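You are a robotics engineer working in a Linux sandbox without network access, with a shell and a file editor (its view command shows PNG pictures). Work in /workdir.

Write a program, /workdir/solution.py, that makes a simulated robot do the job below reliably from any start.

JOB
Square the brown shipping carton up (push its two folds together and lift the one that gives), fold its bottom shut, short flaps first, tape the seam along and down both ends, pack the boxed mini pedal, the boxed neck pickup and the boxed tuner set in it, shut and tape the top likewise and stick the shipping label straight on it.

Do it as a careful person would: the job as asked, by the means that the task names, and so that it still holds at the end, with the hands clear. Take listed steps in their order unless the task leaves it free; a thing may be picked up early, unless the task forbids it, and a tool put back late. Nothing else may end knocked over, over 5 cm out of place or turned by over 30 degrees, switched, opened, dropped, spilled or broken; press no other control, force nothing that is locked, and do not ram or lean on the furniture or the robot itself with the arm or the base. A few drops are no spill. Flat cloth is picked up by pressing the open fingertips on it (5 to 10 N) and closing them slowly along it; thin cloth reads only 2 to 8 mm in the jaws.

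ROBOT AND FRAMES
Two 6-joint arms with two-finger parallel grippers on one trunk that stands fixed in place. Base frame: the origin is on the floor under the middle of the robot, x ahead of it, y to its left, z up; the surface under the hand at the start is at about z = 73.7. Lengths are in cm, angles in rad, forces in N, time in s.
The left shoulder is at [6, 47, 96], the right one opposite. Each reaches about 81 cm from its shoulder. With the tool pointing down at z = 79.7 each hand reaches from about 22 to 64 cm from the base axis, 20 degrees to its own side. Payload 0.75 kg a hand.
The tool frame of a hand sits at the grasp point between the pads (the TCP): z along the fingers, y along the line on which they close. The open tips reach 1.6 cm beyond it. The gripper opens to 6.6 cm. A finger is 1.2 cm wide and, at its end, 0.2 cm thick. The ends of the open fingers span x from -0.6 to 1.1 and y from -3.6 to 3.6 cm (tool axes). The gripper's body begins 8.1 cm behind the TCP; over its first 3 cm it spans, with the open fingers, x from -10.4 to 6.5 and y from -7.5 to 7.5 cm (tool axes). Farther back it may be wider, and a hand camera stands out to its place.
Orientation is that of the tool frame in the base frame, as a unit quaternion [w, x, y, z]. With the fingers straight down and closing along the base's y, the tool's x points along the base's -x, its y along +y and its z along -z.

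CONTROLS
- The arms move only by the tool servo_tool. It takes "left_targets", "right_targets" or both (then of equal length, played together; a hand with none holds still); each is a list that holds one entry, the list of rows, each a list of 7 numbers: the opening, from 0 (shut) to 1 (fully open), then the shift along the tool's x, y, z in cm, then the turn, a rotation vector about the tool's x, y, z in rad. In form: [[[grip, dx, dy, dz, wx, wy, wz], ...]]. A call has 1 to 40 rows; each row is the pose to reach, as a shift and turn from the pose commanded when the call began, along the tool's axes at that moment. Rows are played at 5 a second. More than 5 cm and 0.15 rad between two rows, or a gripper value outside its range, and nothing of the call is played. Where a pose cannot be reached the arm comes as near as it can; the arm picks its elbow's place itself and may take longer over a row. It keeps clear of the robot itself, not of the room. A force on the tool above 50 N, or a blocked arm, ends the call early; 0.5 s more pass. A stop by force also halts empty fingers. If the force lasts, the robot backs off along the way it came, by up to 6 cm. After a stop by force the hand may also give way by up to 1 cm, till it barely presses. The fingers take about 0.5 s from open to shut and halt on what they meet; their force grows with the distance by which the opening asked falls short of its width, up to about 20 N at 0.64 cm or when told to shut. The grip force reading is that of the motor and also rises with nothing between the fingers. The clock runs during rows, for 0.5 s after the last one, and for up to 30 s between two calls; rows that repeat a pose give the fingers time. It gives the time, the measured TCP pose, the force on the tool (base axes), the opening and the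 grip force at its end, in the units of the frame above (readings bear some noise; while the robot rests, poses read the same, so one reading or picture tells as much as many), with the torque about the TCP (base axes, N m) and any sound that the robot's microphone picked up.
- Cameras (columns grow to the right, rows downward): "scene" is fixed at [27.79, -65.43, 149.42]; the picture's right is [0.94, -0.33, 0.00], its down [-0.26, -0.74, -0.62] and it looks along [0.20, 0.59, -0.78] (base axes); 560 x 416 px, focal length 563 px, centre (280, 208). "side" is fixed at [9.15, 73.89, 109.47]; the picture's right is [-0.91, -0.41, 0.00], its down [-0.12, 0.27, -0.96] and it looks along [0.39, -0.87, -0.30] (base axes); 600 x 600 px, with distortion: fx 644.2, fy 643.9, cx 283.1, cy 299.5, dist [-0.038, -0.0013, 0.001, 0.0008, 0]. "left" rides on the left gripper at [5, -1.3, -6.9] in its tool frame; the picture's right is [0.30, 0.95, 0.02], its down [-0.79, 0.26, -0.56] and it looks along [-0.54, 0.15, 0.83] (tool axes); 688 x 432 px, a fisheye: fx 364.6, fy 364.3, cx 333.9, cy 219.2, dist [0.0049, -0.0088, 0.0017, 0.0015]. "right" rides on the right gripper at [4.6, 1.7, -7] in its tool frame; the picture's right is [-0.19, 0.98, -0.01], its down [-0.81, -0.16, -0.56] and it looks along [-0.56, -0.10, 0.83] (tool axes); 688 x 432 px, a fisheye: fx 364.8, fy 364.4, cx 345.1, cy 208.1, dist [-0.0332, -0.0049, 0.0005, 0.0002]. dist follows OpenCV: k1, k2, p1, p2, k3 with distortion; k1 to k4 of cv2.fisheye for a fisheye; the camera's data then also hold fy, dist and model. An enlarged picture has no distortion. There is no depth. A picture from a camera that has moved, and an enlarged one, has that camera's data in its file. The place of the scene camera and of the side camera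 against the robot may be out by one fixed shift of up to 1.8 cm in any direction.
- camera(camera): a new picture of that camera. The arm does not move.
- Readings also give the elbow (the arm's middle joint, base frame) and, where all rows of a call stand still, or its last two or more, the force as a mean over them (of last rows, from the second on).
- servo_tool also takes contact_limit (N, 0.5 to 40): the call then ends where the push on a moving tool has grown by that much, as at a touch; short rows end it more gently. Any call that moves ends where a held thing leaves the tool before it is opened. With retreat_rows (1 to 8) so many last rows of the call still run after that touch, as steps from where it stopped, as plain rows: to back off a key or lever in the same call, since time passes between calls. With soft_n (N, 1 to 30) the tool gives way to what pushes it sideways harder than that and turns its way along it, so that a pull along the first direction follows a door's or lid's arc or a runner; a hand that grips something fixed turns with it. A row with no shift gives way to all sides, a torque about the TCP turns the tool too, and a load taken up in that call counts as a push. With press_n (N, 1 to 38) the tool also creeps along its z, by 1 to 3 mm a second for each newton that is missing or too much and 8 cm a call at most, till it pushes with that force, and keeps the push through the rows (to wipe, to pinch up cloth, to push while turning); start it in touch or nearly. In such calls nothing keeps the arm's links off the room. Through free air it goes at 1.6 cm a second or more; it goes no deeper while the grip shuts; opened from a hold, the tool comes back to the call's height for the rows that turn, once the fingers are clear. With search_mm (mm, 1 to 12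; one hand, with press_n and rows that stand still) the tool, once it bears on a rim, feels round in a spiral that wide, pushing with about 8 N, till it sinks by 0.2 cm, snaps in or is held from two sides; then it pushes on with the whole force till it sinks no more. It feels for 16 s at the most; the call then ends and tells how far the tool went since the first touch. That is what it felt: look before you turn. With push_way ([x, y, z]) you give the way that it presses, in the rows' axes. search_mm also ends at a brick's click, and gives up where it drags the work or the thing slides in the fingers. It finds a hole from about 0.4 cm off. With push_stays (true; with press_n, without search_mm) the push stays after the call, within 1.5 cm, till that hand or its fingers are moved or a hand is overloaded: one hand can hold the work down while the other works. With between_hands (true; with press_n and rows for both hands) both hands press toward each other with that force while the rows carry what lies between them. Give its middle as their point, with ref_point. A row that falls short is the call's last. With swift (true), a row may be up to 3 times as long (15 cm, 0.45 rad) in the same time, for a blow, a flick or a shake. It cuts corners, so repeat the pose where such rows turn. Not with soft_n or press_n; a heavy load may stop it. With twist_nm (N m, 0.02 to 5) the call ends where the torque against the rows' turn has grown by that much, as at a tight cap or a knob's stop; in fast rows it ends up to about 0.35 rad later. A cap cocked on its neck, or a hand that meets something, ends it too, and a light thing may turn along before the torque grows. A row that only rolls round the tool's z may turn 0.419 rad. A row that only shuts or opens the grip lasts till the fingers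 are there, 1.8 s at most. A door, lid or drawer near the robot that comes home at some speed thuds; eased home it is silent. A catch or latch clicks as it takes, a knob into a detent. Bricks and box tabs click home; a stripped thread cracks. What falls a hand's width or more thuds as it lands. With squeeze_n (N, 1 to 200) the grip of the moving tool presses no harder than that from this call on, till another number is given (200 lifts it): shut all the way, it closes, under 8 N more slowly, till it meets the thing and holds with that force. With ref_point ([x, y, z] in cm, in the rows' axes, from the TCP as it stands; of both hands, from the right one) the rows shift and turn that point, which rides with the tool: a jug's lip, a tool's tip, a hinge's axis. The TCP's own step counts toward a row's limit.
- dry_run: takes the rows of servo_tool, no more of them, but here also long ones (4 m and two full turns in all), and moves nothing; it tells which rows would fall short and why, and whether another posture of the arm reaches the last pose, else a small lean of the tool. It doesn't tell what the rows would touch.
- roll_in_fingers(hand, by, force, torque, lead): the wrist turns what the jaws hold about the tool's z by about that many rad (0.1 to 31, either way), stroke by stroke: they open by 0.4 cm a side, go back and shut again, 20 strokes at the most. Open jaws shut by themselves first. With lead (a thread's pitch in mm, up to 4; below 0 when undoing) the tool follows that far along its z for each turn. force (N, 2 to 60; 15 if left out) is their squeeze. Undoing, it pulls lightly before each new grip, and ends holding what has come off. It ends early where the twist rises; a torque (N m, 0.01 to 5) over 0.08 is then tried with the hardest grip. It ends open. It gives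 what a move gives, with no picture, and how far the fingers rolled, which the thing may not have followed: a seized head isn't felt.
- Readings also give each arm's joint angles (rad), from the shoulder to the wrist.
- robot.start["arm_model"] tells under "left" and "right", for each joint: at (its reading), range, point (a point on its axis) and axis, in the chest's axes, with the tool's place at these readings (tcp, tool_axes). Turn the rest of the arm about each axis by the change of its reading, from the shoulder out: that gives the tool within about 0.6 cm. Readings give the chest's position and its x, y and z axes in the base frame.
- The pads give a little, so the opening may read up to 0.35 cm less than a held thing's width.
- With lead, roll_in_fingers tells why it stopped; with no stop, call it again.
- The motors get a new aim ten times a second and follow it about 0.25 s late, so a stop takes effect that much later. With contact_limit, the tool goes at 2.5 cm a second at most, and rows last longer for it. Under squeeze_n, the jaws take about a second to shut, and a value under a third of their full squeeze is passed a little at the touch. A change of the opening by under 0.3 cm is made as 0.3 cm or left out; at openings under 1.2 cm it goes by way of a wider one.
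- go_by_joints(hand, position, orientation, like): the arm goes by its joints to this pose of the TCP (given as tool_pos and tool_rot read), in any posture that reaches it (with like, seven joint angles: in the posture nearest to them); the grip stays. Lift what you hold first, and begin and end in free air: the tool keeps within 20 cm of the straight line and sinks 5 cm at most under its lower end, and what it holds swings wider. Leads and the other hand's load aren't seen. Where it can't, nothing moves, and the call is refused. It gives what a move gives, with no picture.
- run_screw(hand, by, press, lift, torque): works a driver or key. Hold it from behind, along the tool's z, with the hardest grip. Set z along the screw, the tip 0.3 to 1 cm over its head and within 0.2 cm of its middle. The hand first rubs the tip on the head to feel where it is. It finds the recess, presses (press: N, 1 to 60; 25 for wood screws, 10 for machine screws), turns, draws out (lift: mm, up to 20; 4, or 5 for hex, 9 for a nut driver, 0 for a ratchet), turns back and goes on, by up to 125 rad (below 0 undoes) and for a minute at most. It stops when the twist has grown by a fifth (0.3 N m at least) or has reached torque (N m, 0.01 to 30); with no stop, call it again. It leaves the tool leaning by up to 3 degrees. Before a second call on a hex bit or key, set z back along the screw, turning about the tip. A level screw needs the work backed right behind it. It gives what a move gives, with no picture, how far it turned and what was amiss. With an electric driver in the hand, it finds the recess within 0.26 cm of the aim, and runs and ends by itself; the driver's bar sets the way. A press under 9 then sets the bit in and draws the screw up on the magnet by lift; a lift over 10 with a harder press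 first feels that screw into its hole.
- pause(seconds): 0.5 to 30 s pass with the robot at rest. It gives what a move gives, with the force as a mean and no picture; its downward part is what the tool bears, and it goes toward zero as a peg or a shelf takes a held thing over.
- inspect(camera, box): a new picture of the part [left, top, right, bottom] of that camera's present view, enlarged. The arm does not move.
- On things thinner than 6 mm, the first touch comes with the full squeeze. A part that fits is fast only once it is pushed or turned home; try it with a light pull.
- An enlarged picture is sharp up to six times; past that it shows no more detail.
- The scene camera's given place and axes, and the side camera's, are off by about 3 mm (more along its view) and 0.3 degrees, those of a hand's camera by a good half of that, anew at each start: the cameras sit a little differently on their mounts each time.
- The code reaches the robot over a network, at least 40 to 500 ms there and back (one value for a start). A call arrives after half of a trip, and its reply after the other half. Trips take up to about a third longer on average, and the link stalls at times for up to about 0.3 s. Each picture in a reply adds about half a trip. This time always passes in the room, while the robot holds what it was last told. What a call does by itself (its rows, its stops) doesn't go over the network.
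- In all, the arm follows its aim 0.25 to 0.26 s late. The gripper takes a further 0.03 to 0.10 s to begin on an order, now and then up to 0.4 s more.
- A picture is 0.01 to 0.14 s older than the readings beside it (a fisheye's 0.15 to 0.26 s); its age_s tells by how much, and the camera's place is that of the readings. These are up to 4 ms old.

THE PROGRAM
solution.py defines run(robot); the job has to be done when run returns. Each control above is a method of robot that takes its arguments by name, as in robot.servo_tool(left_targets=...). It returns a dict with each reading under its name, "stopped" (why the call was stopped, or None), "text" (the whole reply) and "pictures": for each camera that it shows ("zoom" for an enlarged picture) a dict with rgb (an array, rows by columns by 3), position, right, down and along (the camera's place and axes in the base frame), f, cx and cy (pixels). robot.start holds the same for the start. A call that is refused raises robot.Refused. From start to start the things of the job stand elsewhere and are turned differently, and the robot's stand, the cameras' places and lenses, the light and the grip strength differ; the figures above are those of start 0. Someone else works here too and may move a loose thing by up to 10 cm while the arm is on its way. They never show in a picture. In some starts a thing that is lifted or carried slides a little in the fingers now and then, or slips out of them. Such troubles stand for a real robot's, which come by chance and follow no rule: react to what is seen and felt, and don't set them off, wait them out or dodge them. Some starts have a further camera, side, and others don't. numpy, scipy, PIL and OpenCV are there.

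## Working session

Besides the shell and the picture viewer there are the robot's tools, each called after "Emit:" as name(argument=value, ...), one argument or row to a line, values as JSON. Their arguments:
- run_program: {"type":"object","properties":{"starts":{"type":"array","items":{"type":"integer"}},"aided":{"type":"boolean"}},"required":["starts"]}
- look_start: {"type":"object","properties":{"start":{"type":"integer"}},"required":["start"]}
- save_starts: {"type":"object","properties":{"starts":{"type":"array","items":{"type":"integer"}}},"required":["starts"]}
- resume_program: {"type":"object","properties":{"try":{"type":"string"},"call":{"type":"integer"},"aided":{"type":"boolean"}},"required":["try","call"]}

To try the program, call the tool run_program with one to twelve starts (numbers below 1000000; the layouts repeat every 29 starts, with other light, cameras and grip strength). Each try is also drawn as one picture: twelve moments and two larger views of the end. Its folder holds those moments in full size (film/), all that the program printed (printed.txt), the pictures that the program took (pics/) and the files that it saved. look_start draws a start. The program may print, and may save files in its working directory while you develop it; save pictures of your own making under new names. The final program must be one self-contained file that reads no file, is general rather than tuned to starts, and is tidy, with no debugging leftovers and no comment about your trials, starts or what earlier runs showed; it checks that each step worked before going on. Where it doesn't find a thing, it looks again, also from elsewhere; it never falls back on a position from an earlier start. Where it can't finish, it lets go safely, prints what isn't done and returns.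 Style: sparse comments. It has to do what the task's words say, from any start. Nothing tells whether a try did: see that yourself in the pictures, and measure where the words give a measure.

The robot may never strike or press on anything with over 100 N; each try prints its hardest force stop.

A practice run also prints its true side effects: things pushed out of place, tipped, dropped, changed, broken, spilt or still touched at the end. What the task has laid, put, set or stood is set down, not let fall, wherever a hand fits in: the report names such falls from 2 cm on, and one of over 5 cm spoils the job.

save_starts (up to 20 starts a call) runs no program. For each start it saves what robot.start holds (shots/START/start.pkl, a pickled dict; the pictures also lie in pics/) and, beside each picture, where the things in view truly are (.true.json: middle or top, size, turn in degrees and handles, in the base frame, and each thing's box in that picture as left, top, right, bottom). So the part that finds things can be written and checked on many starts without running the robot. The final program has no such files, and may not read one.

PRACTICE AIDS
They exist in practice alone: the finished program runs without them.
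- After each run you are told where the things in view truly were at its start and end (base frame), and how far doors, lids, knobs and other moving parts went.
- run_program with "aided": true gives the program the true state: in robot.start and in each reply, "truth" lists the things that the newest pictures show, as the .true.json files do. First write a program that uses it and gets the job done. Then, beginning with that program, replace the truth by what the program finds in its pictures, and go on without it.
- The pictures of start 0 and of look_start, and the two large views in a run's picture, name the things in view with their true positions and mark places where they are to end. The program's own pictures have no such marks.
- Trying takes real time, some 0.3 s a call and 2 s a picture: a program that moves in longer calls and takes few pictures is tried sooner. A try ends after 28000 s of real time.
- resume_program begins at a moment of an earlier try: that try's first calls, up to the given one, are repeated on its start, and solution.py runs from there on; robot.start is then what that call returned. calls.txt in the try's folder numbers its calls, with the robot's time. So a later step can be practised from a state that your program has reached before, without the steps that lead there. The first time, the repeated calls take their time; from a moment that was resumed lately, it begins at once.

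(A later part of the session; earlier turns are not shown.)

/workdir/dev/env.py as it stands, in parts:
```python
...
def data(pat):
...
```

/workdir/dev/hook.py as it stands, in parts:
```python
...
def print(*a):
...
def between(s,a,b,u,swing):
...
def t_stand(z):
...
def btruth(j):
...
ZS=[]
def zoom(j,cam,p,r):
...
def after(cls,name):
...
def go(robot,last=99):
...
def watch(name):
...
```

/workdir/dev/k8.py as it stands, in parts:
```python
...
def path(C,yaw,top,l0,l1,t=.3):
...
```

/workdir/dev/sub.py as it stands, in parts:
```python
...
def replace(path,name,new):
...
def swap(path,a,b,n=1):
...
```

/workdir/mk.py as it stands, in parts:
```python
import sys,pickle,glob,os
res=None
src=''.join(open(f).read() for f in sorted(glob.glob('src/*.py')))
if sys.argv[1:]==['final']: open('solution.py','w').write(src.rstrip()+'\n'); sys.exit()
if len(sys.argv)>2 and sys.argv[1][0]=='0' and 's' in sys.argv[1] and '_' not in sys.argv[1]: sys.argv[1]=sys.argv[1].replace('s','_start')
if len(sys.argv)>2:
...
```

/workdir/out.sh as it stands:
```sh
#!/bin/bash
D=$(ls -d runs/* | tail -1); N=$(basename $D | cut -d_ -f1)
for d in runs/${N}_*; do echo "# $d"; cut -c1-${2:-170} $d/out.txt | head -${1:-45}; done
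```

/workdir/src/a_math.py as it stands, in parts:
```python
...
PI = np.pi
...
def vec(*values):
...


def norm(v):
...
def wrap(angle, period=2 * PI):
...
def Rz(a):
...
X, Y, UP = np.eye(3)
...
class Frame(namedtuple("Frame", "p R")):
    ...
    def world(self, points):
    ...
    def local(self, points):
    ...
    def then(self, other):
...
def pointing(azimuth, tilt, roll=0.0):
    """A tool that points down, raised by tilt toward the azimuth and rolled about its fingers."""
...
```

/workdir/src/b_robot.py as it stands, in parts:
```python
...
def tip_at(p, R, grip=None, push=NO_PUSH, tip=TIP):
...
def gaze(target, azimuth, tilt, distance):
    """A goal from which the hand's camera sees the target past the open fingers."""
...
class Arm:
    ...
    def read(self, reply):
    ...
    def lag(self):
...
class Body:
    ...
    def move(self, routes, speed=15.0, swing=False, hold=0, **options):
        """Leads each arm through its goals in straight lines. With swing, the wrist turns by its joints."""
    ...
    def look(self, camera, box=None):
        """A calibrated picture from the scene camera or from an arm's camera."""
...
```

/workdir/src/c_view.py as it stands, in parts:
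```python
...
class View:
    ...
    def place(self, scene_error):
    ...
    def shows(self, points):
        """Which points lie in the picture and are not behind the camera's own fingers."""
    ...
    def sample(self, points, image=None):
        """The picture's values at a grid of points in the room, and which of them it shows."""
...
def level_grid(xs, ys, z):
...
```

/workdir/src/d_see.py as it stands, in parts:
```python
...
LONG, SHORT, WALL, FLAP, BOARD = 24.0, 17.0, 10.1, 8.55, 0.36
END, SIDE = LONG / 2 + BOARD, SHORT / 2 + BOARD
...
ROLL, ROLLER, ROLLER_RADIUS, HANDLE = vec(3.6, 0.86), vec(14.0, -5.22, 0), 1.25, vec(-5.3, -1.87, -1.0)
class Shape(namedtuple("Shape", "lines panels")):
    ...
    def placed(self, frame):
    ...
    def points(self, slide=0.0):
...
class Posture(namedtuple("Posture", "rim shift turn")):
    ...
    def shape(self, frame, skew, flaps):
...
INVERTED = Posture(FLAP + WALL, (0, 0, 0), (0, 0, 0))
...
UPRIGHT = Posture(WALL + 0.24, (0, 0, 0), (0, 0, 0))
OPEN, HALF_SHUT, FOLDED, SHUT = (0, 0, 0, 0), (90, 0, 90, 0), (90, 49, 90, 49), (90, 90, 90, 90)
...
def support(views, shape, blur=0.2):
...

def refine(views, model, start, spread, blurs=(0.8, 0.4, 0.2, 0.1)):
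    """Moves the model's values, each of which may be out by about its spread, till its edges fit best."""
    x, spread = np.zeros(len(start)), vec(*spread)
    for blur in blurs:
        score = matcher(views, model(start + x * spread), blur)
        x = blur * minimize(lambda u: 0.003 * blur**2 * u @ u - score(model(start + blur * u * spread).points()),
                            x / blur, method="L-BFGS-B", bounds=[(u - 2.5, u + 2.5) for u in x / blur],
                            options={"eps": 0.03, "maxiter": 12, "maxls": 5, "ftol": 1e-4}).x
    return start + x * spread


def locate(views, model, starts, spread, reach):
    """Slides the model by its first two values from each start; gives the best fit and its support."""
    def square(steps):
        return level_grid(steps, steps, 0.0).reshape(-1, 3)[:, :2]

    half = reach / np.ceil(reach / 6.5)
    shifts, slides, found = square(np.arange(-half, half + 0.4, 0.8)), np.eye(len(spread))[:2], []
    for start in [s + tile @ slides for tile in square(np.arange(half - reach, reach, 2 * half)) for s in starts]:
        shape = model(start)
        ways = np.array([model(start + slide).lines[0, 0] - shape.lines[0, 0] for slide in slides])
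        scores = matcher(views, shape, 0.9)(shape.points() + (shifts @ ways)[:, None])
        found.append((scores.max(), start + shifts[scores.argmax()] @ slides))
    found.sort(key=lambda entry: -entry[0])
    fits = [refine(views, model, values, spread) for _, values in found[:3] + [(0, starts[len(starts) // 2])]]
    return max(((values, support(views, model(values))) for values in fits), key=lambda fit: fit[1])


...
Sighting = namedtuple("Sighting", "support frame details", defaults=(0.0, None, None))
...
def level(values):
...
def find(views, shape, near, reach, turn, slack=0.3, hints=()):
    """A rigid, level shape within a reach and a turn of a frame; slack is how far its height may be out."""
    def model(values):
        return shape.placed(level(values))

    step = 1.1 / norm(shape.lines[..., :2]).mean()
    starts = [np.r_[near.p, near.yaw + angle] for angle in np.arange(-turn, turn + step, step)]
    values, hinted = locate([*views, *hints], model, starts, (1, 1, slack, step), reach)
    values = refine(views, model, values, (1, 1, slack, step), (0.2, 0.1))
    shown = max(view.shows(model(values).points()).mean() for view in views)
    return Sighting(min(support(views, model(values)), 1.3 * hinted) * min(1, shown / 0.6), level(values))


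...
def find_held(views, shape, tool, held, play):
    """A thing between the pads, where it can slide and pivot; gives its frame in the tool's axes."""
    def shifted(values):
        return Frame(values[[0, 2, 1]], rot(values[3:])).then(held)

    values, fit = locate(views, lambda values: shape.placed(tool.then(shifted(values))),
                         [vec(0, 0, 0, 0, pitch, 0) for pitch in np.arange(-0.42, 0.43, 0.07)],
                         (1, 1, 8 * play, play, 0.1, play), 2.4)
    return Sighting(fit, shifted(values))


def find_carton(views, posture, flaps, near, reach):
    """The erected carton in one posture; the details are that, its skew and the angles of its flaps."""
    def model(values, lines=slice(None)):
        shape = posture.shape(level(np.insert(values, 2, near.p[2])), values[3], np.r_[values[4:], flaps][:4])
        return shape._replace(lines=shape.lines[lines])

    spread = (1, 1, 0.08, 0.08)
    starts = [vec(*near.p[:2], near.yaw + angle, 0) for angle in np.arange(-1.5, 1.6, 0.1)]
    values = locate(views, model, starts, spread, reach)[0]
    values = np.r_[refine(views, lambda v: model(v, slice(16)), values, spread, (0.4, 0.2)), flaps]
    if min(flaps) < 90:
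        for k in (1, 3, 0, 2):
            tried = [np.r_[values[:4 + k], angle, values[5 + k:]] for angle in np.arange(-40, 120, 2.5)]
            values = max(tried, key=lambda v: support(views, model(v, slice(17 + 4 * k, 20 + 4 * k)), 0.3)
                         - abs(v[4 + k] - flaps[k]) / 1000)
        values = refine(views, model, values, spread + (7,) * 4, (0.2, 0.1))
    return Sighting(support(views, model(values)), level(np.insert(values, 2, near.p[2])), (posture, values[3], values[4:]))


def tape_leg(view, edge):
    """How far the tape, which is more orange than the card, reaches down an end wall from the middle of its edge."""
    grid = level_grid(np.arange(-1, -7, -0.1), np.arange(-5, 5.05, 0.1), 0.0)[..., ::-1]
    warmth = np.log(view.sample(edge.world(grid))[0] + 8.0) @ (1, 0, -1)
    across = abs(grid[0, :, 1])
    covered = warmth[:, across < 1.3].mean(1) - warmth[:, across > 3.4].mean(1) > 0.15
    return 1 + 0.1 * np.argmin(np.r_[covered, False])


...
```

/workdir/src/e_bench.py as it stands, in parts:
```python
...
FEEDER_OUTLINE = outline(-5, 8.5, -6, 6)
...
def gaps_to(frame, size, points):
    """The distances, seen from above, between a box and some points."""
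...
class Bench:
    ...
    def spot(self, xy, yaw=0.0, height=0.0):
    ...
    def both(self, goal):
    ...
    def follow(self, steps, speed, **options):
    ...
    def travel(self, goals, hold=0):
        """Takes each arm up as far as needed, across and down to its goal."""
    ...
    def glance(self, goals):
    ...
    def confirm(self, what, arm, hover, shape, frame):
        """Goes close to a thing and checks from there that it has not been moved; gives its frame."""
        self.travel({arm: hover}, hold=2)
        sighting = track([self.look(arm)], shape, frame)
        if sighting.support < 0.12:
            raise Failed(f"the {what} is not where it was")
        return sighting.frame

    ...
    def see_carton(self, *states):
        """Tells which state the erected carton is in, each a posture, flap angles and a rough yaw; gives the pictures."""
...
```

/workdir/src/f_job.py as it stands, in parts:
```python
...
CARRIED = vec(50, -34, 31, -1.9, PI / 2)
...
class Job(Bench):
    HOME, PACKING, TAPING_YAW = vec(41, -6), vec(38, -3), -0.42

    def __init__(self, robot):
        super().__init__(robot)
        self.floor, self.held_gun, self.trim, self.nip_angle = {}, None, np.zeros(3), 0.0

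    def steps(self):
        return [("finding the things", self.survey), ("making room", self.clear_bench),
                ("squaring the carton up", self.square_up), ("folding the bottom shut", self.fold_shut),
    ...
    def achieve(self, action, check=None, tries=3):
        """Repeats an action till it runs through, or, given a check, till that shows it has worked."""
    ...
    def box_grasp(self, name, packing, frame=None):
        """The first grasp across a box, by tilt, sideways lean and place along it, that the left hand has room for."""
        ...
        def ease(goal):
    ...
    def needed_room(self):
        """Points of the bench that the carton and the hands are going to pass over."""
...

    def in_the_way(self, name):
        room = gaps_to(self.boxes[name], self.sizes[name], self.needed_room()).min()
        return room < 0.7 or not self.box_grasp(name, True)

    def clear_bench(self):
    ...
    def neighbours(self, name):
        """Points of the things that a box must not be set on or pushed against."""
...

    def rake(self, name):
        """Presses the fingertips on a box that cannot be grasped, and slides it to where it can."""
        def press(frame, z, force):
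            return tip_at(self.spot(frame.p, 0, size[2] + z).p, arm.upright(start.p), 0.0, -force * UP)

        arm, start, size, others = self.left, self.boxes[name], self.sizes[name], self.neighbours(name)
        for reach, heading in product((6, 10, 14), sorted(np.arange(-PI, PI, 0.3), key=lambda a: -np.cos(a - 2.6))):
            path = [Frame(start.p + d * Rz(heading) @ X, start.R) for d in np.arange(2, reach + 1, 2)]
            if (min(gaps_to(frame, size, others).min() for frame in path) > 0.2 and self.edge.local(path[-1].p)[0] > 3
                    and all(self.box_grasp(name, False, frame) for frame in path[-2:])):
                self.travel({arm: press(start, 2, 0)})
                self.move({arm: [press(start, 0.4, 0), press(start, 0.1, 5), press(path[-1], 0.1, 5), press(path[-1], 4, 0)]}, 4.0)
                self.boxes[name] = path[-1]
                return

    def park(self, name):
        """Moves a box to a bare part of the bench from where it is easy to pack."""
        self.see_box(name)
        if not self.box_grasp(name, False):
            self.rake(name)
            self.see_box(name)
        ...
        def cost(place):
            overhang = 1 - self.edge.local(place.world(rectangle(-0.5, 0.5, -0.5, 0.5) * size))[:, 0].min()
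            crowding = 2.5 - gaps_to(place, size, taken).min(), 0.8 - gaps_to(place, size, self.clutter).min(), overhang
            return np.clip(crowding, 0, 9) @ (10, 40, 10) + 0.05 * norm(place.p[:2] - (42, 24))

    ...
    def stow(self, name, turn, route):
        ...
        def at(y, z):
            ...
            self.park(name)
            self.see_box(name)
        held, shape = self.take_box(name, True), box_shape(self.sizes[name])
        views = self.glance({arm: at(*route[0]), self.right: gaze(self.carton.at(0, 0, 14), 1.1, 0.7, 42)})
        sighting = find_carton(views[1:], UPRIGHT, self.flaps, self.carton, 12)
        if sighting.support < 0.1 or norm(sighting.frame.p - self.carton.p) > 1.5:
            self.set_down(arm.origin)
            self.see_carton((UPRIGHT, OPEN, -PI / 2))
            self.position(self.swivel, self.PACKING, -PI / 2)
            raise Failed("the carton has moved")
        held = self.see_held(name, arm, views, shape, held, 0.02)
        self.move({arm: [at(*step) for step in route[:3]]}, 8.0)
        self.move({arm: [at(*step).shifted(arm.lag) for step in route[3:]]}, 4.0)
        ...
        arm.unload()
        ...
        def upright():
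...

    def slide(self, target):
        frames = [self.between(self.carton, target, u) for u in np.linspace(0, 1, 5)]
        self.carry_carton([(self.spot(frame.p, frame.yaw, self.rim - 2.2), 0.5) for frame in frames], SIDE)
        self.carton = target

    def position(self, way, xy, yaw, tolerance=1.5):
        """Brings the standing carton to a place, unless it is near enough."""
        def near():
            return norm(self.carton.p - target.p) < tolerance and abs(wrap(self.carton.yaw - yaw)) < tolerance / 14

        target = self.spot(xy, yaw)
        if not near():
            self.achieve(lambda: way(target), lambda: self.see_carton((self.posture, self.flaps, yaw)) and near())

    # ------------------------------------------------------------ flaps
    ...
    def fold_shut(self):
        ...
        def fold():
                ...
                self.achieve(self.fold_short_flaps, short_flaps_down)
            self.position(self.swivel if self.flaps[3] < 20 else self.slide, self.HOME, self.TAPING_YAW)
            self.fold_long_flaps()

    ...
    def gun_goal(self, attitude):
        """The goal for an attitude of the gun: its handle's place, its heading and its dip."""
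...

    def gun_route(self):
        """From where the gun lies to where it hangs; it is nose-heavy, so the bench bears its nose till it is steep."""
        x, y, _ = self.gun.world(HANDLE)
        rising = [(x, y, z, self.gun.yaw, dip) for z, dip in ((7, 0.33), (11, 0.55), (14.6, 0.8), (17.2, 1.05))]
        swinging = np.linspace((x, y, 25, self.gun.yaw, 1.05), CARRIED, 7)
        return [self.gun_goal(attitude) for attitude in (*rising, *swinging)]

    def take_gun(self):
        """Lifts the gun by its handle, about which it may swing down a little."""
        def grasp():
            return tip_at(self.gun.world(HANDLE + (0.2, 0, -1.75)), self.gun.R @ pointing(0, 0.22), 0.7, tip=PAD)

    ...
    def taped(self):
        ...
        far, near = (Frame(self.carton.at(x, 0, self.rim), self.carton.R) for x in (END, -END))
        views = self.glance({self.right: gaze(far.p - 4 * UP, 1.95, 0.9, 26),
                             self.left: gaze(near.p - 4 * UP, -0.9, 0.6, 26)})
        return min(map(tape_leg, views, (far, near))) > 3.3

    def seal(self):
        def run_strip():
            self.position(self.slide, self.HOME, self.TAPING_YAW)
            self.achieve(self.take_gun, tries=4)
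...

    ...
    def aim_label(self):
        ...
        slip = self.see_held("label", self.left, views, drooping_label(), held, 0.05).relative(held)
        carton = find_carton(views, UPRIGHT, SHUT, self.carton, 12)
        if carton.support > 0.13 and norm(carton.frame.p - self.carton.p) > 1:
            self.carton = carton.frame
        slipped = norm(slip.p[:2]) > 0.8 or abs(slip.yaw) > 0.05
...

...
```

View /workdir/m.png

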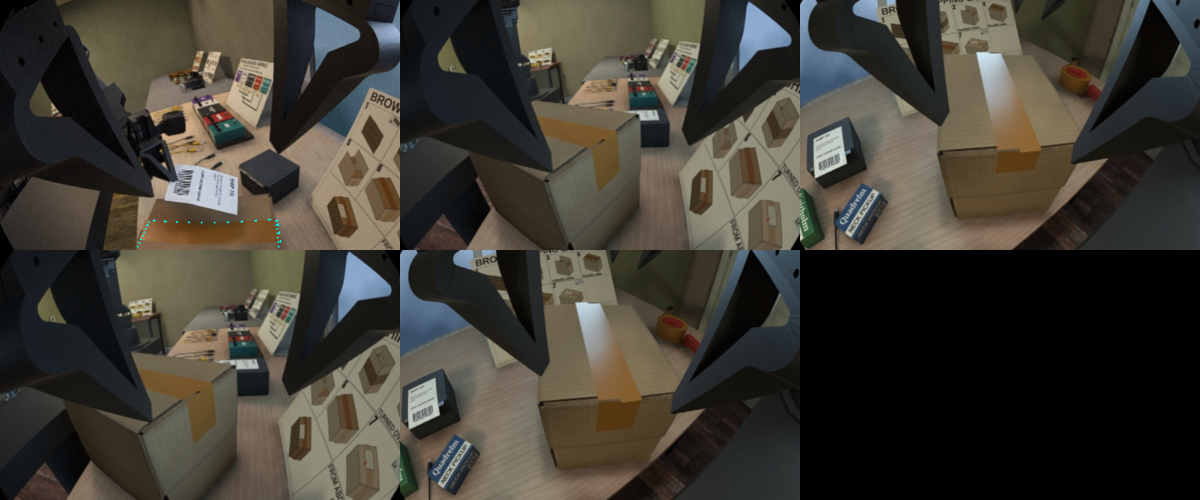

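```bash
cd /workdir && cat > /tmp/a.py <<'E'
exec(open('dev/env.py').read())
for n,d in data('101*/*ends 095*/*ends'):
    c=d['prior']['carton']; rim=d['prior']['posture'].rim; o=[]
    if 's5' in n: continue
    for v,x in zip(d['views'],(END,-END)):
        grid = level_grid(np.arange(-1, -9, -1.), np.arange(-5, 5.05, 0.1), 0.0)[..., ::-1]
        w=np.log(v.sample(Frame(c.at(x,0,rim),c.R).world(grid))[0]+8.)@(1,0,-1); a=abs(grid[0,:,1])
        o.append(' '.join('%2d'%round(100*q) for q in w[:,a<1.3].mean(1)-w[:,a>3.4].mean(1)))
    print(n[:10],' | '.join(o))
E
python3 /tmp/a.py
```

```text
095s2 256_ 90 89 89 88 52 -1 -1 -1 | 116 103 103 101 98  7 -6 -4
095s3 267_ 58 55 54 53 50  1  2  2 | 49 48 46 47 44 10  1  0
095s7 315_ 72 68 65 64 64 39  1  0 | 100 96 94 94 91 20  1  1
101s0 276_ 14 14 14  1  1  1  2  1 | 74 74 74 39  0  0  0  0
101s0 384_ 33 33 32 10  1  0  0 -1 | 73 72 74 74 73 11 -1 -2
101s1 333_ 68 67 68 70 68 20  0 -1 | 95 95 87 91 91 28 -2 -2
101s17 296 60 59 59 58 58  1 -1 -1 | 89 86 83 79 80 12  0  1
101s17 546 58 55 56 56 56 54 52 48 | 72 70 65 61 59 57 53 49
101s4 291_ 71 70 69 69 68  5  1 -1 | 73 72 73 72 70 13  1  0
101s4 609_ 69 68 68 67 70 66 65 62 | 64 60 58 53 47 45 45 39
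101s6 263_ 73 73 74 74 73  0  0  0 | 71 73 70 77 81 20  0 -1
101s6 514_ 75 75 73 72 70 68 65 65 | 78 77 75 69 60 56 54 50
```

```bash
cd /workdir && cat > /tmp/p.py <<'E'
exec(open('dev/sub.py').read())
replace(J,'gun_route','''    def gun_route(self):
        """From where the gun lies to where it hangs; it is nose-heavy, so its nose stays low till it is steep."""
        def eased(attitude):
            goals = [self.gun_goal(attitude - vec(0, 0, 0, 0, less)) for less in np.arange(0, 0.8, 0.05)]
            return max(goals, key=lambda goal: min(0.15, self.right.ease(goal, 3)))

        x, y, _ = self.gun.world(HANDLE)
        rising = [(x, y, z, self.gun.yaw, dip) for z, dip in ((7, 0.33), (11, 0.55), (14.6, 0.8), (17.2, 1.05))]
        swinging = np.linspace((x, y, 23, self.gun.yaw, 1.05), CARRIED, 7)
        return [eased(attitude) for attitude in (*rising, *swinging)]
''')
replace(J,'slide','''    def slide(self, target):
        """Sets the open hands round two opposite corners of the carton and slides it to the target."""
        def fork(u, gap):
            frame = self.between(start, target, u)
            return self.both(lambda s: tip_at(frame.world(s * corner * vec(END + gap, SIDE + gap, 0) + height * UP),
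                                              frame.R @ pointing(np.arctan2(*-s * corner[1::-1]), 1.0), 0.7))

        start, height = self.carton, min(self.rim - 2, FLAP + 1.7)
        corner = max((vec(x, y, 0) for x, y in product((-1, 1), repeat=2)),
                     key=lambda corner: self.between(start, target, 0.5).R @ corner @ (-1, 2, 0))
        self.travel(fork(0, 1.5))
        self.follow([fork(0, -1), *(fork(u, -1.6) for u in np.linspace(0, 1, 6)), fork(1, 1.5)], 6.0)
        self.carton = target
''')
replace(J,'position','''    def position(self, xy, yaw, tolerance=1.5):
        """Brings the standing carton to a place, unless it is near enough."""
        def near():
            return norm(self.carton.p - target.p) < tolerance and abs(wrap(self.carton.yaw - yaw)) < tolerance / 14

        def shift():
            floppy, askew = self.posture == INVERTED and self.flaps[0] < 45, abs(wrap(self.carton.yaw - yaw)) > 0.6
            (self.swivel if self.flaps[3] < 20 and (floppy or askew) else self.slide)(target)

        target = self.spot(xy, yaw)
        if not near():
            self.achieve(shift, lambda: self.see_carton((self.posture, self.flaps, yaw)) and near(), tries=4)
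''')
swap(J,'self.position(self.swivel if self.flaps[3] < 20 else self.slide, ','self.position(')
swap(J,'self.position(self.swivel, ','self.position(',0)
swap(J,'self.position(self.slide, ','self.position(',0)
replace(J,'in_the_way','''    def in_the_way(self, name):
        room = gaps_to(self.boxes[name], self.sizes[name], self.needed_room()).min()
        return room < 0.7 or (not self.box_grasp(name, True) and self.box_grasp(name, False))
''')
replace(J,'rake','''    def rake(self, name):
        """Presses the fingertips on a box that cannot be grasped, and slides it to where it can."""
        def press(frame, z, force):
            return tip_at(self.spot(frame.p, 0, size[2] + z).p, arm.upright(start.p), 0.0, -force * UP)

        def cost(path):
            pushed = sum((gaps_to(frame, size, others) < 0.3).sum() for frame in path)
            return len(path) + pushed + 0.1 * norm(path[-1].p[:2] - self.SHELF)

        arm, start, size = self.left, self.boxes[name], self.sizes[name]
        others = np.concatenate([self.neighbours(name)] + 20 * [self.label.world(FEEDER_OUTLINE)])
        paths = [[Frame(start.p + d * Rz(heading) @ X, start.R) for d in range(2, reach, 2)]
                 for reach, heading in product((7, 11, 15, 19), np.arange(0, 2 * PI, 0.3))]
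        for *_, before, end in sorted(paths, key=cost):
            if self.edge.local(end.p)[0] > 3 and self.box_grasp(name, False, before) and self.box_grasp(name, False, end):
                self.travel({arm: press(start, 2, 0)})
                self.move({arm: [press(start, 0.4, 0), press(start, 0.1, 5), press(end, 0.1, 5), press(end, 4, 0)]}, 4.0)
                self.boxes[name] = end
                return
''')
swap(J,'HOME, PACKING, TAPING_YAW = vec(41, -6), vec(38, -3), -0.42','HOME, PACKING, SHELF, TAPING_YAW = vec(41, -6), vec(38, -3), vec(42, 24), -0.42')
swap(J,'norm(place.p[:2] - (42, 24))','norm(place.p[:2] - self.SHELF)')
swap(J,'''        carton = find_carton(views, UPRIGHT, SHUT, self.carton, 12)
        if carton.support > 0.13 and norm(carton.frame.p - self.carton.p) > 1:
''','''        views = [self.glance({self.right: gaze(self.carton.at(0, -4, 3), azimuth, 0.7, 46)})[0] for azimuth in (0.8, 1.6)]
        carton = find_carton(views, UPRIGHT, SHUT, self.carton, 12)
        if carton.support > 0.13 and norm(carton.frame.p - self.carton.p) > 1:
''')
swap(J,'''        views = self.glance({self.right: gaze(far.p - 4 * UP, 1.95, 0.9, 26),
                             self.left: gaze(near.p - 4 * UP, -0.9, 0.6, 26)})
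        return min(map(tape_leg, views, (far, near))) > 3.3
''','''        legs = np.zeros(2)
        for turn, tilt in ((0, 0), (0.25, -0.2), (0.15, 0.25)):
            if legs.min() < 3.3:
                views = self.glance({self.right: gaze(far.p - 4 * UP, 1.95 + turn, 0.9 + tilt, 26),
                                     self.left: gaze(near.p - 4 * UP, -0.9 - turn, 0.6 + tilt, 26)})
                legs = np.maximum(legs, [*map(tape_leg, views, (far, near))])
        return legs.min() >= 3.3
''')
swap(D,'.mean(1) > 0.15','.mean(1) > 0.1')
swap(D,'''    return max(((values, support(views, model(values))) for values in fits), key=lambda fit: fit[1])''','''    return max(((values, evidence(views, model(values))) for values in fits), key=lambda fit: fit[1])''')
swap(D,'''def refine(''','''def evidence(views, shape):
    """The support of a shape, which counts for less if no picture shows most of it."""
    return support(views, shape) * min(1, max(view.shows(shape.points()).mean() for view in views) / 0.6)


def refine(''')
swap(D,'''    shown = max(view.shows(model(values).points()).mean() for view in views)
    return Sighting(min(support(views, model(values)), 1.3 * hinted) * min(1, shown / 0.6), level(values))''','''    return Sighting(min(evidence(views, model(values)), 1.3 * hinted), level(values))''')
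swap(D,'return Sighting(support(views, model(values)), level(np.insert','return Sighting(evidence(views, model(values)), level(np.insert')
swap(D,'return Sighting(fit, shifted(values))','return Sighting(support(views, shape.placed(tool.then(shifted(values)))), shifted(values))')
swap(D,'''    values, fit = locate(views, lambda values: shape.placed(tool.then(shifted(values))),
                         [vec(0, 0, 0, 0, pitch, 0) for pitch in np.arange(-0.42, 0.43, 0.07)],
                         (1, 1, 8 * play, play, 0.1, play), 2.4)''','''    values, _ = locate(views, lambda values: shape.placed(tool.then(shifted(values))),
                       [vec(0, 0, 0, 0, pitch, 0) for pitch in np.arange(-0.42, 0.43, 0.07)],
                       (1, 1, 8 * play, play, 0.1, play), 2.4, support)''')
swap(D,'def locate(views, model, starts, spread, reach):','def locate(views, model, starts, spread, reach, rate=evidence):')
swap(D,'((values, evidence(views, model(values))) for','((values, rate(views, model(values))) for')
swap(D,'return Sighting(support(views, shape.placed(tool.then(shifted(values)))), shifted(values))','return Sighting(fit, shifted(values))')
swap(D,'''    values, _ = locate(views, lambda values: shape.placed(tool.then(shifted(values))),
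                       [vec(0, 0, 0, 0, pitch, 0) for pitch in np.arange(-0.42, 0.43, 0.07)],
                       (1,''','''    values, fit = locate(views, lambda values: shape.placed(tool.then(shifted(values))),
                         [vec(0, 0, 0, 0, pitch, 0) for pitch in np.arange(-0.42, 0.43, 0.07)],
                         (1,''')
swap(N,'if sighting.support < 0.12:','if sighting.support < 0.21:')
E
python3 /tmp/p.py; cat > dev/e.py <<'E'
MAXFAIL=2
@watch('stow')
def _(j,n,*r):
    a=j.left
    if j.carton.local(a.tip)[2]>18 or abs(j.carton.local(a.tip)[0])>9 or n[0]=='n' or a.gap>5.7: return ()
    j.look(a); btruth(j); zoom(j,j.right,j.carton.at(0,0,14),16); return j.carton.local(a.tip).round(1),a.lag.round(1),a.gap,j.carton.local(t_stand(j.table).p).round(1)
@after(Job,'position')
def _(j,r,*a):
    if not ZS: j.glance({j.right:gaze(vec(70,-12,j.table+10),.5,1.1,45)}); v=j.look(j.right); cv2.imwrite('leaf.png',j.look(j.right,[170,130,520,400]).rgb[::-1,::-1,::-1])
def run(robot): go(robot,7)
E
python3 mk.py 101s4 316
```

```text
Traceback (most recent call last):
  File "/workdir/mk.py", line 7, in <module>
    a=sys.argv[1]; d=glob.glob('runs/%03d_*'%int(a) if a.isdigit() else 'runs/'+a)[0]; n=int(sys.argv[2])
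                     ~~~~~~~~~~~~~~~~~~~~~~~~~~~~~~~~~~~~~~~~~~~~~~~~~~~~~~~~~~~~~^^^
IndexError: list index out of range
```

Emit:
resume_program(
  try="101_start4",
  call=316,
  aided=true,
)

```text
start 4: the program ran to its end; ended at 901 s after 123 calls; force stops 3, the hardest at 50 N; side effects: none; picture: runs/102_start4/film.png
truly, at the start (base frame, cm): brown shipping carton middle [40.8, -17.7, 73.3], turned -92.0 degrees; boxed mini pedal middle [40.5, 7.2, 75.2], turned 84.0 degrees; brown shipping carton inside top [36.3, -17.6, 82.0], turned -92.0 degrees; boxed neck pickup middle [48.1, 7.7, 74.9], turned 80.0 degrees; boxed tuner set middle [31.6, 3.6, 75.0], turned -103.0 degrees; shipping label middle [59.3, 8.2, 80.6], turned -78.0 degrees; brown shipping carton left wall middle [40.9, -14.2, 74.0], turned to 2.0 degrees (shut 90.0, open 0.0); brown shipping carton left bottom flap middle [31.9, -13.9, 74.0], turned to 0.0 degrees (shut 90.0, open 0.0); brown shipping carton front bottom flap middle [31.4, -17.4, 73.3], turned to 0.0 degrees (shut 90.0, open 0.0); brown shipping carton back wall middle [40.1, -34.7, 74.3], turned to 178.0 degrees (shut 90.0, open 0.0); brown shipping carton back bottom flap middle [30.7, -34.3, 74.3], turned to 0.0 degrees (shut 90.0, open 0.0); power lead middle [42.1, 26.2, 73.4]; brown shipping carton left top flap middle [49.9, -14.6, 74.0], turned to 0.0 degrees (shut 90.0, open 0.0); brown shipping carton front top flap middle [50.1, -18.1, 73.3], turned to 0.0 degrees (shut 90.0, open 0.0); brown shipping carton right wall middle [40.0, -38.2, 73.6], turned to 2.0 degrees (shut 90.0, open 0.0); brown shipping carton right bottom flap middle [31.0, -37.9, 73.6], turned to -0.0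 degrees (shut 90.0, open 0.0)
truly, at the end (base frame, cm): brown shipping carton middle [43.6, -14.1, 78.3], turned -177.0 degrees; boxed mini pedal middle [32.6, 19.5, 75.2], turned -64.0 degrees; brown shipping carton inside top [43.1, -5.4, 73.9], turned -177.0 degrees; boxed neck pickup middle [45.7, 17.7, 74.9], turned 167.0 degrees; boxed tuner set middle [40.7, 33.7, 75.0], turned 24.0 degrees; shipping label middle [59.3, 8.2, 80.6], turned -78.0 degrees; brown shipping carton back top flap middle [42.0, 2.8, 87.7], turned to 5.4 degrees (shut 90.0, open 0.0); brown shipping carton right top flap middle [30.5, -6.2, 87.3], turned to -1.5 degrees (shut 90.0, open 0.0); brown shipping carton back wall middle [41.9, 3.2, 78.3], turned to 92.2 degrees (shut 90.0, open 0.0); power lead middle [42.1, 26.2, 73.4]; red tape gun middle [43.4, -57.4, 76.0], turned 8.0 degrees; brown shipping carton right wall middle [30.6, -6.2, 78.3], turned to 87.8 degrees (shut 90.0, open 0.0); brown shipping carton front top flap middle [43.6, -13.6, 87.7], turned to 6.9 degrees (shut 90.0, open 0.0); brown shipping carton left top flap middle [54.9, -4.7, 87.3], turned to 0.0 degrees (shut 90.0, open 0.0); brown shipping carton back bottom flap middle [42.2, -1.1, 73.3], turned to 90.2 degrees (shut 90.0, open 0.0); brown shipping carton right bottom flap middle [34.9, -5.8, 73.7], turned to 89.9 degrees (shut 90.0, open 0.0)
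truly, parts that move: brown shipping carton left wall turns from 90 (shut) to 0 (open) degrees: 2 at the start, 2 to 135 on the way, 87.8 at the end; brown shipping carton left bottom flap turns from 90 (shut) to 0 (open) degrees: 0 at the start, 0 to 149.8 on the way, 89.9 at the end; brown shipping carton front bottom flap turns from 90 (shut) to 0 (open) degrees: 0 at the start, -0.5 to 90.3 on the way, 90.1 at the end; brown shipping carton back wall turns from 90 (shut) to 0 (open) degrees: 178 at the start, 45 to 178 on the way, 92.2 at the end; brown shipping carton back bottom flap turns from 90 (shut) to 0 (open) degrees: 0 at the start, 0 to 90.3 on the way, 90.2 at the end; brown shipping carton left top flap turns from 90 (shut) to 0 (open) degrees: 0 at the start, 0 to 0 on the way, 0 at the end; brown shipping carton front top flap turns from 90 (shut) to 0 (open) degrees: 0 at the start, -1.7 to 20.7 on the way, 6.9 at the end; brown shipping carton right wall turns from 90 (shut) to 0 (open) degrees: 2 at the start, 2 to 135 on the way, 87.8 at the end
```

```bash
cd /workdir && ./out.sh 170 | grep -vE "^ w stow [0-9]+$|^ held|^ conf"; python3 -c "
import cv2,glob,numpy as np
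d=sorted(glob.glob('runs/*'))[-1]; a=cv2.imread(d+'/z.png'); b=cv2.imread(d+'/leaf.png'); b=cv2.resize(b,(560,432)); a=cv2.resize(a[:560],None,fx=.7,fy=.7); o=np.zeros((432,560+a.shape[1],3),'uint8'); o[:,:560]=b; o[:a.shape[0],560:]=a; cv2.imwrite('m.png',o)"
```

```text
# runs/102_start4
stock False 0.79 0.08
stock False 0.8 0.11
stock True 0.79 0.4
  edge [24. -6. 73.] -0.01
  table -0.06 [-2.5  5.3 -1.3] 89.2 [ 0.   0.3 -0.1] -0.4 [ 0.1  0.3 -0. ] -0.6 [0.1 0.4 0. ] 0.3
== mark finding the things 77 t 800.1
== mark making room 77 t 800.1
 see flat 80 [0.16] [42. -9. 73.] [1.5 5.5 0. ] 89.5
  STOP 82 3 (left hand): the force on the tool passed its limit at 50 N (the rea
 see flat 94 [0.24, 0.14] [29. -6. 73.] [-12.4   5.4   0. ] -89.9
  STOP 95 16 (left hand): the force on the tool passed its limit at 50 N (the re
  STOP 99 5 (left hand): the force on the tool passed its limit at 50 N (the rea
Setback: an arm was held up on its way
   at 101 [] l lag=[-0.1  0.1 -0.1] F=[-4.  4.  1.] r lag=[0. 0. 0.] F=[-2.  0. -0.] [0.0, 0.0]
Setback: the flat carton was not found
   at 112 [0.15, 0.15, 0.09] l lag=[-0.1  0.1  0.1] F=[ 7. -9.  3.] r lag=[-0.1 -0.   0.1] F=[-0. -0.  4.] [6.6, 6.6]
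Setback: the flat carton was not found
   at 122 [0.15, 0.14, 0.11] l lag=[-0.   0.  -0.1] F=[ 7. -9.  3.] r lag=[ 0.  -0.1  0.3] F=[0. 0. 4.] [6.6, 6.6]
ast):
  File "solution.py", line 1934, in go
    for k,(name,f) in list(enumerate(j.steps()))[k0:last+1]: f(); j.k=k+1; mark(j,name)
                                                             ~^^
  File "solution.py", line 1386, in square_up
    self.achieve(self.erect)
    ~~~~~~~~~~~~^^^^^^^^^^^^
  File "solution.py", line 1071, in achieve
    raise Failed(reason)
<run_path>.Failed: the flat carton was not found
[ WARN:0@0.010] global loadsave.cpp:275 findDecoder imread_('runs/102_start4/z.png'): can't open/read file: check file path/integrity
[ WARN:0@0.010] global loadsave.cpp:275 findDecoder imread_('runs/102_start4/leaf.png'): can't open/read file: check file path/integrity
Traceback (most recent call last):
  File "<string>", line 3, in <module>
    d=sorted(glob.glob('runs/*'))[-1]; a=cv2.imread(d+'/z.png'); b=cv2.imread(d+'/leaf.png'); b=cv2.resize(b,(560,432)); a=cv2.resize(a[:560],None,fx=.7,fy=.7); o=np.zeros((432,560+a.shape[1],3),'uint8'); o[:,:560]=b; o[:a.shape[0],560:]=a; cv2.imwrite('m.png',o)
                                                                                                ~~~~~~~~~~^^^^^^^^^^^^^
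cv2.error: OpenCV(4.12.0) /io/opencv/modules/imgproc/src/resize.cpp:4208: error: (-215:Assertion failed) !ssize.empty() in function 'resize'
```

View /workdir/m.png

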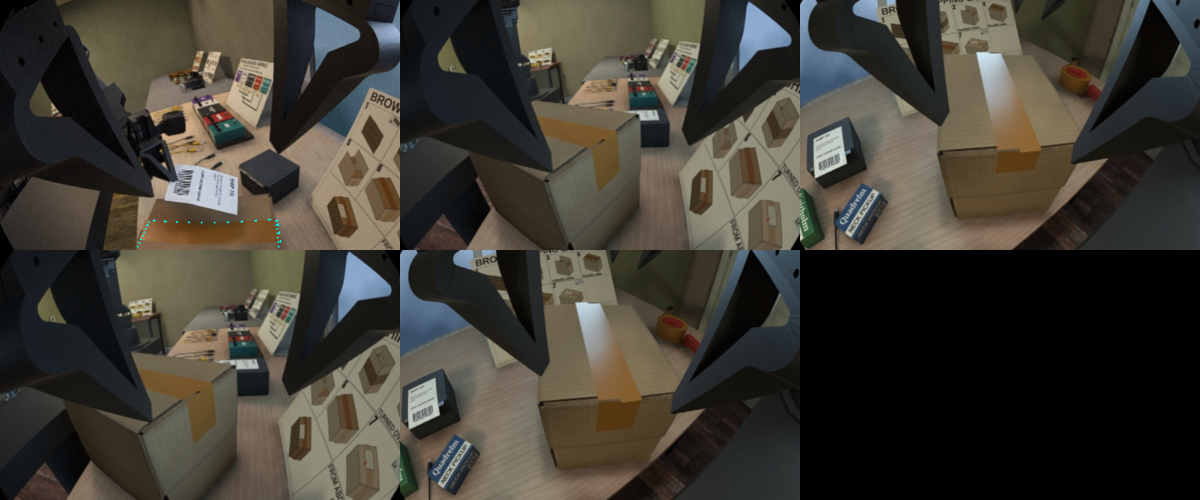

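```bash
cd /workdir && sed -i "s/sys.argv\[1\]\[0\]=='0' and //; s/^res=None/res=None; open('solution.py','w').write('def run(robot): pass')/" mk.py && python3 mk.py 101s4 316 && rm m.png; wc -l solution.py
```

```text
2015 solution.py
```

Emit:
resume_program(
  try="101_start4",
  call=316,
  aided=true,
)

```text
start 4: the program ran to its end; ended at 931 s after 148 calls; force stops 0; side effects: ship tuners is still touched; picture: runs/103_start4/film.png
truly, at the start (base frame, cm): brown shipping carton middle [40.8, -17.7, 73.3], turned -92.0 degrees; boxed mini pedal middle [40.5, 7.2, 75.2], turned 84.0 degrees; brown shipping carton inside top [36.3, -17.6, 82.0], turned -92.0 degrees; boxed neck pickup middle [48.1, 7.7, 74.9], turned 80.0 degrees; boxed tuner set middle [31.6, 3.6, 75.0], turned -103.0 degrees; shipping label middle [59.3, 8.2, 80.6], turned -78.0 degrees; brown shipping carton left wall middle [40.9, -14.2, 74.0], turned to 2.0 degrees (shut 90.0, open 0.0); brown shipping carton left bottom flap middle [31.9, -13.9, 74.0], turned to 0.0 degrees (shut 90.0, open 0.0); brown shipping carton front bottom flap middle [31.4, -17.4, 73.3], turned to 0.0 degrees (shut 90.0, open 0.0); brown shipping carton back wall middle [40.1, -34.7, 74.3], turned to 178.0 degrees (shut 90.0, open 0.0); brown shipping carton back bottom flap middle [30.7, -34.3, 74.3], turned to 0.0 degrees (shut 90.0, open 0.0); power lead middle [42.1, 26.2, 73.4]; brown shipping carton left top flap middle [49.9, -14.6, 74.0], turned to 0.0 degrees (shut 90.0, open 0.0); brown shipping carton front top flap middle [50.1, -18.1, 73.3], turned to 0.0 degrees (shut 90.0, open 0.0); brown shipping carton right wall middle [40.0, -38.2, 73.6], turned to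 2.0 degrees (shut 90.0, open 0.0); brown shipping carton right bottom flap middle [31.0, -37.9, 73.6], turned to -0.0 degrees (shut 90.0, open 0.0)
truly, at the end (base frame, cm): brown shipping carton middle [27.8, -3.9, 78.3], turned 94.0 degrees; boxed mini pedal middle [38.9, -2.5, 77.4], turned 5.0 degrees; brown shipping carton inside top [36.5, -3.3, 73.9], turned 94.0 degrees; boxed neck pickup middle [30.7, -3.6, 75.6], turned 95.0 degrees; boxed tuner set middle [38.0, -3.1, 96.0], turned -176.0 degrees; shipping label middle [59.3, 8.2, 80.6], turned -78.0 degrees; brown shipping carton back top flap middle [45.1, -2.1, 87.7], turned to 0.5 degrees (shut 90.0, open 0.0); brown shipping carton front top flap middle [27.8, -3.9, 87.7], turned to -1.0 degrees (shut 90.0, open 0.0); brown shipping carton left top flap middle [37.3, -15.1, 87.3], turned to 0.0 degrees (shut 90.0, open 0.0); brown shipping carton right top flap middle [35.7, 9.2, 87.3], turned to -0.0 degrees (shut 90.0, open 0.0); brown shipping carton back wall middle [45.1, -2.1, 78.3], turned to 92.2 degrees (shut 90.0, open 0.0); brown shipping carton left wall middle [37.3, -15.1, 78.3], turned to 87.8 degrees (shut 90.0, open 0.0); brown shipping carton right wall middle [35.7, 9.2, 78.3], turned to 87.8 degrees (shut 90.0, open 0.0); brown shipping carton back bottom flap middle [40.8, -2.4, 73.3], turned to 90.1 degrees (shut 90.0, open 0.0); brown shipping carton front bottom flap middle [32.2, -3.6, 73.3], turned to 90.1 degrees (shut 90.0, open 0.0); brown shipping carton left bottom flap middle [36.8, -10.9, 73.7], turned to 89.8 degrees (shut 90.0, open 0.0)
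truly, parts that move: brown shipping carton left wall turns from 90 (shut) to 0 (open) degrees: 2 at the start, 2 to 87.8 on the way, 87.8 at the end; brown shipping carton left bottom flap turns from 90 (shut) to 0 (open) degrees: 0 at the start, 0 to 89.9 on the way, 89.8 at the end; brown shipping carton front bottom flap turns from 90 (shut) to 0 (open) degrees: 0 at the start, 0 to 90.1 on the way, 90.1 at the end; brown shipping carton back wall turns from 90 (shut) to 0 (open) degrees: 178 at the start, 92.2 to 178 on the way, 92.2 at the end; brown shipping carton back bottom flap turns from 90 (shut) to 0 (open) degrees: 0 at the start, 0 to 90.2 on the way, 90.1 at the end; brown shipping carton left top flap turns from 90 (shut) to 0 (open) degrees: 0 at the start, 0 to 0 on the way, 0 at the end; brown shipping carton front top flap turns from 90 (shut) to 0 (open) degrees: 0 at the start, -1 to 0.5 on the way, -1 at the end; brown shipping carton right wall turns from 90 (shut) to 0 (open) degrees: 2 at the start, 2 to 87.8 on the way, 87.8 at the end
```

```bash
cd /workdir && ./out.sh 170 | grep -vE "^ w stow [0-9]+$|^ held|^ conf"; python3 -c "
import cv2,glob,numpy as np
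d=sorted(glob.glob('runs/*'))[-1]; a=cv2.imread(d+'/z.png'); b=cv2.imread(d+'/leaf.png'); b=cv2.resize(b,(560,432)); a=cv2.resize(a[:560],None,fx=.7,fy=.7); o=np.zeros((432,560+a.shape[1],3),'uint8'); o[:,:560]=b; o[:a.shape[0],560:]=a; cv2.imwrite('m.png',o)"
```

```text
# runs/103_start4
 see up 328 [0.22] [38.  -3.2] -1.57 [-0.  0. -0.  0.] -1.9 ([0, 1, 0, -1], '[-0.   0.3  0. ] 0.1')
 see 334 neck pickup [0.49, 0.23] [46. 18. 75.] -0.2 [ 0.2  0.3 -0.1] -0.6
 see 352 mini pedal [0.49, 0.27] [33. 20. 75.] -1.1 [ 0.1  0.3 -0. ] -0.2
('mini', [-23.0, -5.0, 2.1], 25, 0) ('neck', [0.2, -4.9, 2.5], -1, 0) ('tune', [-37.1, 3.3, 1.9], 23, 0)
 w stow 354 [ 0.6 -0.3  8.4] [-0.4  0.4 -0.3] 0.0 [ 0.3 -0.1  0. ]
 see up 365 [0.2] [36.6 -2.9] -1.52 [ 0.  0. -0.  0.] -1.9 ([0, 0, 0, -1], '[-0.   0.4  0. ] 0.0')
('mini', [0.1, 2.6, 15.5], 0, 1) ('neck', [0.1, -5.0, 2.5], -1, 0) ('tune', [-36.7, 5.7, 1.9], 21, 0)
 w stow 377 [ 0.2  2.  15.1] [ 0.1  0.1 -0.5] 5.41 [ 0.4 -0.   0. ]
('mini', [0.3, 2.7, 4.3], -1, 22) ('neck', [0.4, -5.4, 2.5], 1, 0) ('tune', [-37.1, 5.0, 1.9], 21, 0)
 w stow 381 [0.9 2.9 3.3] [-0.2  0.9 -1.9] 5.45 [0.8 0.7 0. ]
 see 388 tuner set [0.54, 0.29] [41. 34. 75.] 0.4 [ 0.1  0.4 -0. ] 0.4
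('mini', [-0.1, 2.7, 4.4], 0, 22) ('neck', [0.4, -5.5, 2.5], 1, 0) ('tune', [-0.1, 1.6, 15.6], -1, 1)
 w stow 400 [ 0.3  2.  14.8] [ 0.   0.2 -0.5] 4.94 [0.8 0.7 0. ]
('mini', [-0.2, 2.6, 4.3], 1, 22) ('neck', [0.4, -5.5, 2.5], 1, 0) ('tune', [-0.1, 2.6, 8.6], -1, 22)
 w stow 404 [0.4 3.  7.3] [-0.9  0.4 -2.2] 4.96 [0.8 0.7 0. ]
Setback: the tuner set did not go all the way in
   at 408 [] l lag=[0.1 0.1 0.4] F=[-7. 16. -7.] r lag=[-0.1  0.1  0. ] F=[-4. -5. -5.] [4.94, 6.6]
 see 416 tuner set [0.51, 0.31] [41. 34. 75.] 0.4 [ 0.2  0.4 -0.1] 0.4
('mini', [-0.2, 2.5, 4.3], 1, 22) ('neck', [0.3, -5.5, 2.5], 1, 0) ('tune', [0.3, 2.1, 15.3], -2, 1)
 w stow 428 [ 0.3  1.5 15. ] [ 0.1  0.3 -0.4] 4.93 [0.4 0.1 0. ]
('mini', [-0.3, 2.6, 4.3], 2, 22) ('neck', [0.3, -5.6, 2.5], 1, 0) ('tune', [0.1, 2.7, 8.6], 0, 22)
 w stow 432 [0.4 2.5 7.6] [-0.7  0.5 -2. ] 4.96 [0.6 0.3 0. ]
Setback: the tuner set did not go all the way in
   at 436 [] l lag=[ 0.  -0.2  0.9] F=[-4. 10. -8.] r lag=[-0.1  0.2  0. ] F=[6. 5. 5.] [4.93, 6.6]
 see 444 tuner set [0.51, 0.28] [41. 34. 75.] 0.4 [ 0.2  0.3 -0. ] 0.2
('mini', [-0.3, 2.6, 4.3], 2, 22) ('neck', [0.3, -5.7, 2.5], 1, 0) ('tune', [0.3, 2.3, 15.4], -1, 1)
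 w stow 456 [ 0.3  1.5 14.7] [ 0.1  0.3 -0.3] 4.94 [ 0.3 -0.1  0. ]
('mini', [-0.2, 2.6, 4.3], 1, 21) ('neck', [0.3, -5.7, 2.5], 1, 0) ('tune', [0.3, 2.6, 8.5], 0, 21)
 w stow 460 [0.5 2.1 7.4] [-0.5  0.6 -1.9] 4.97 [0.4 0.1 0. ]
Setback: the tuner set did not go all the way in
   at 464 [] l lag=[0.1 0.  0.7] F=[-6. 12. -7.] r lag=[-0.  0. -0.] F=[5. 5. 5.] [4.94, 6.6]
  self.withdraw()
    ~~~~~~~~~~~~~^^
  File "solution.py", line 1951, in withdraw
    def withdraw(j): record(j,'fail',LAST[-4:]); print('   at',ROB.n,sup(3),ef(j.body),[a.gap for a in j.arms]); FAILS.append(1); assert len(FAILS)<=MAXFAIL; _wd(j)
                                                                                                                                         ^^^^^^^^^^^^^^^^^^^
AssertionError
```

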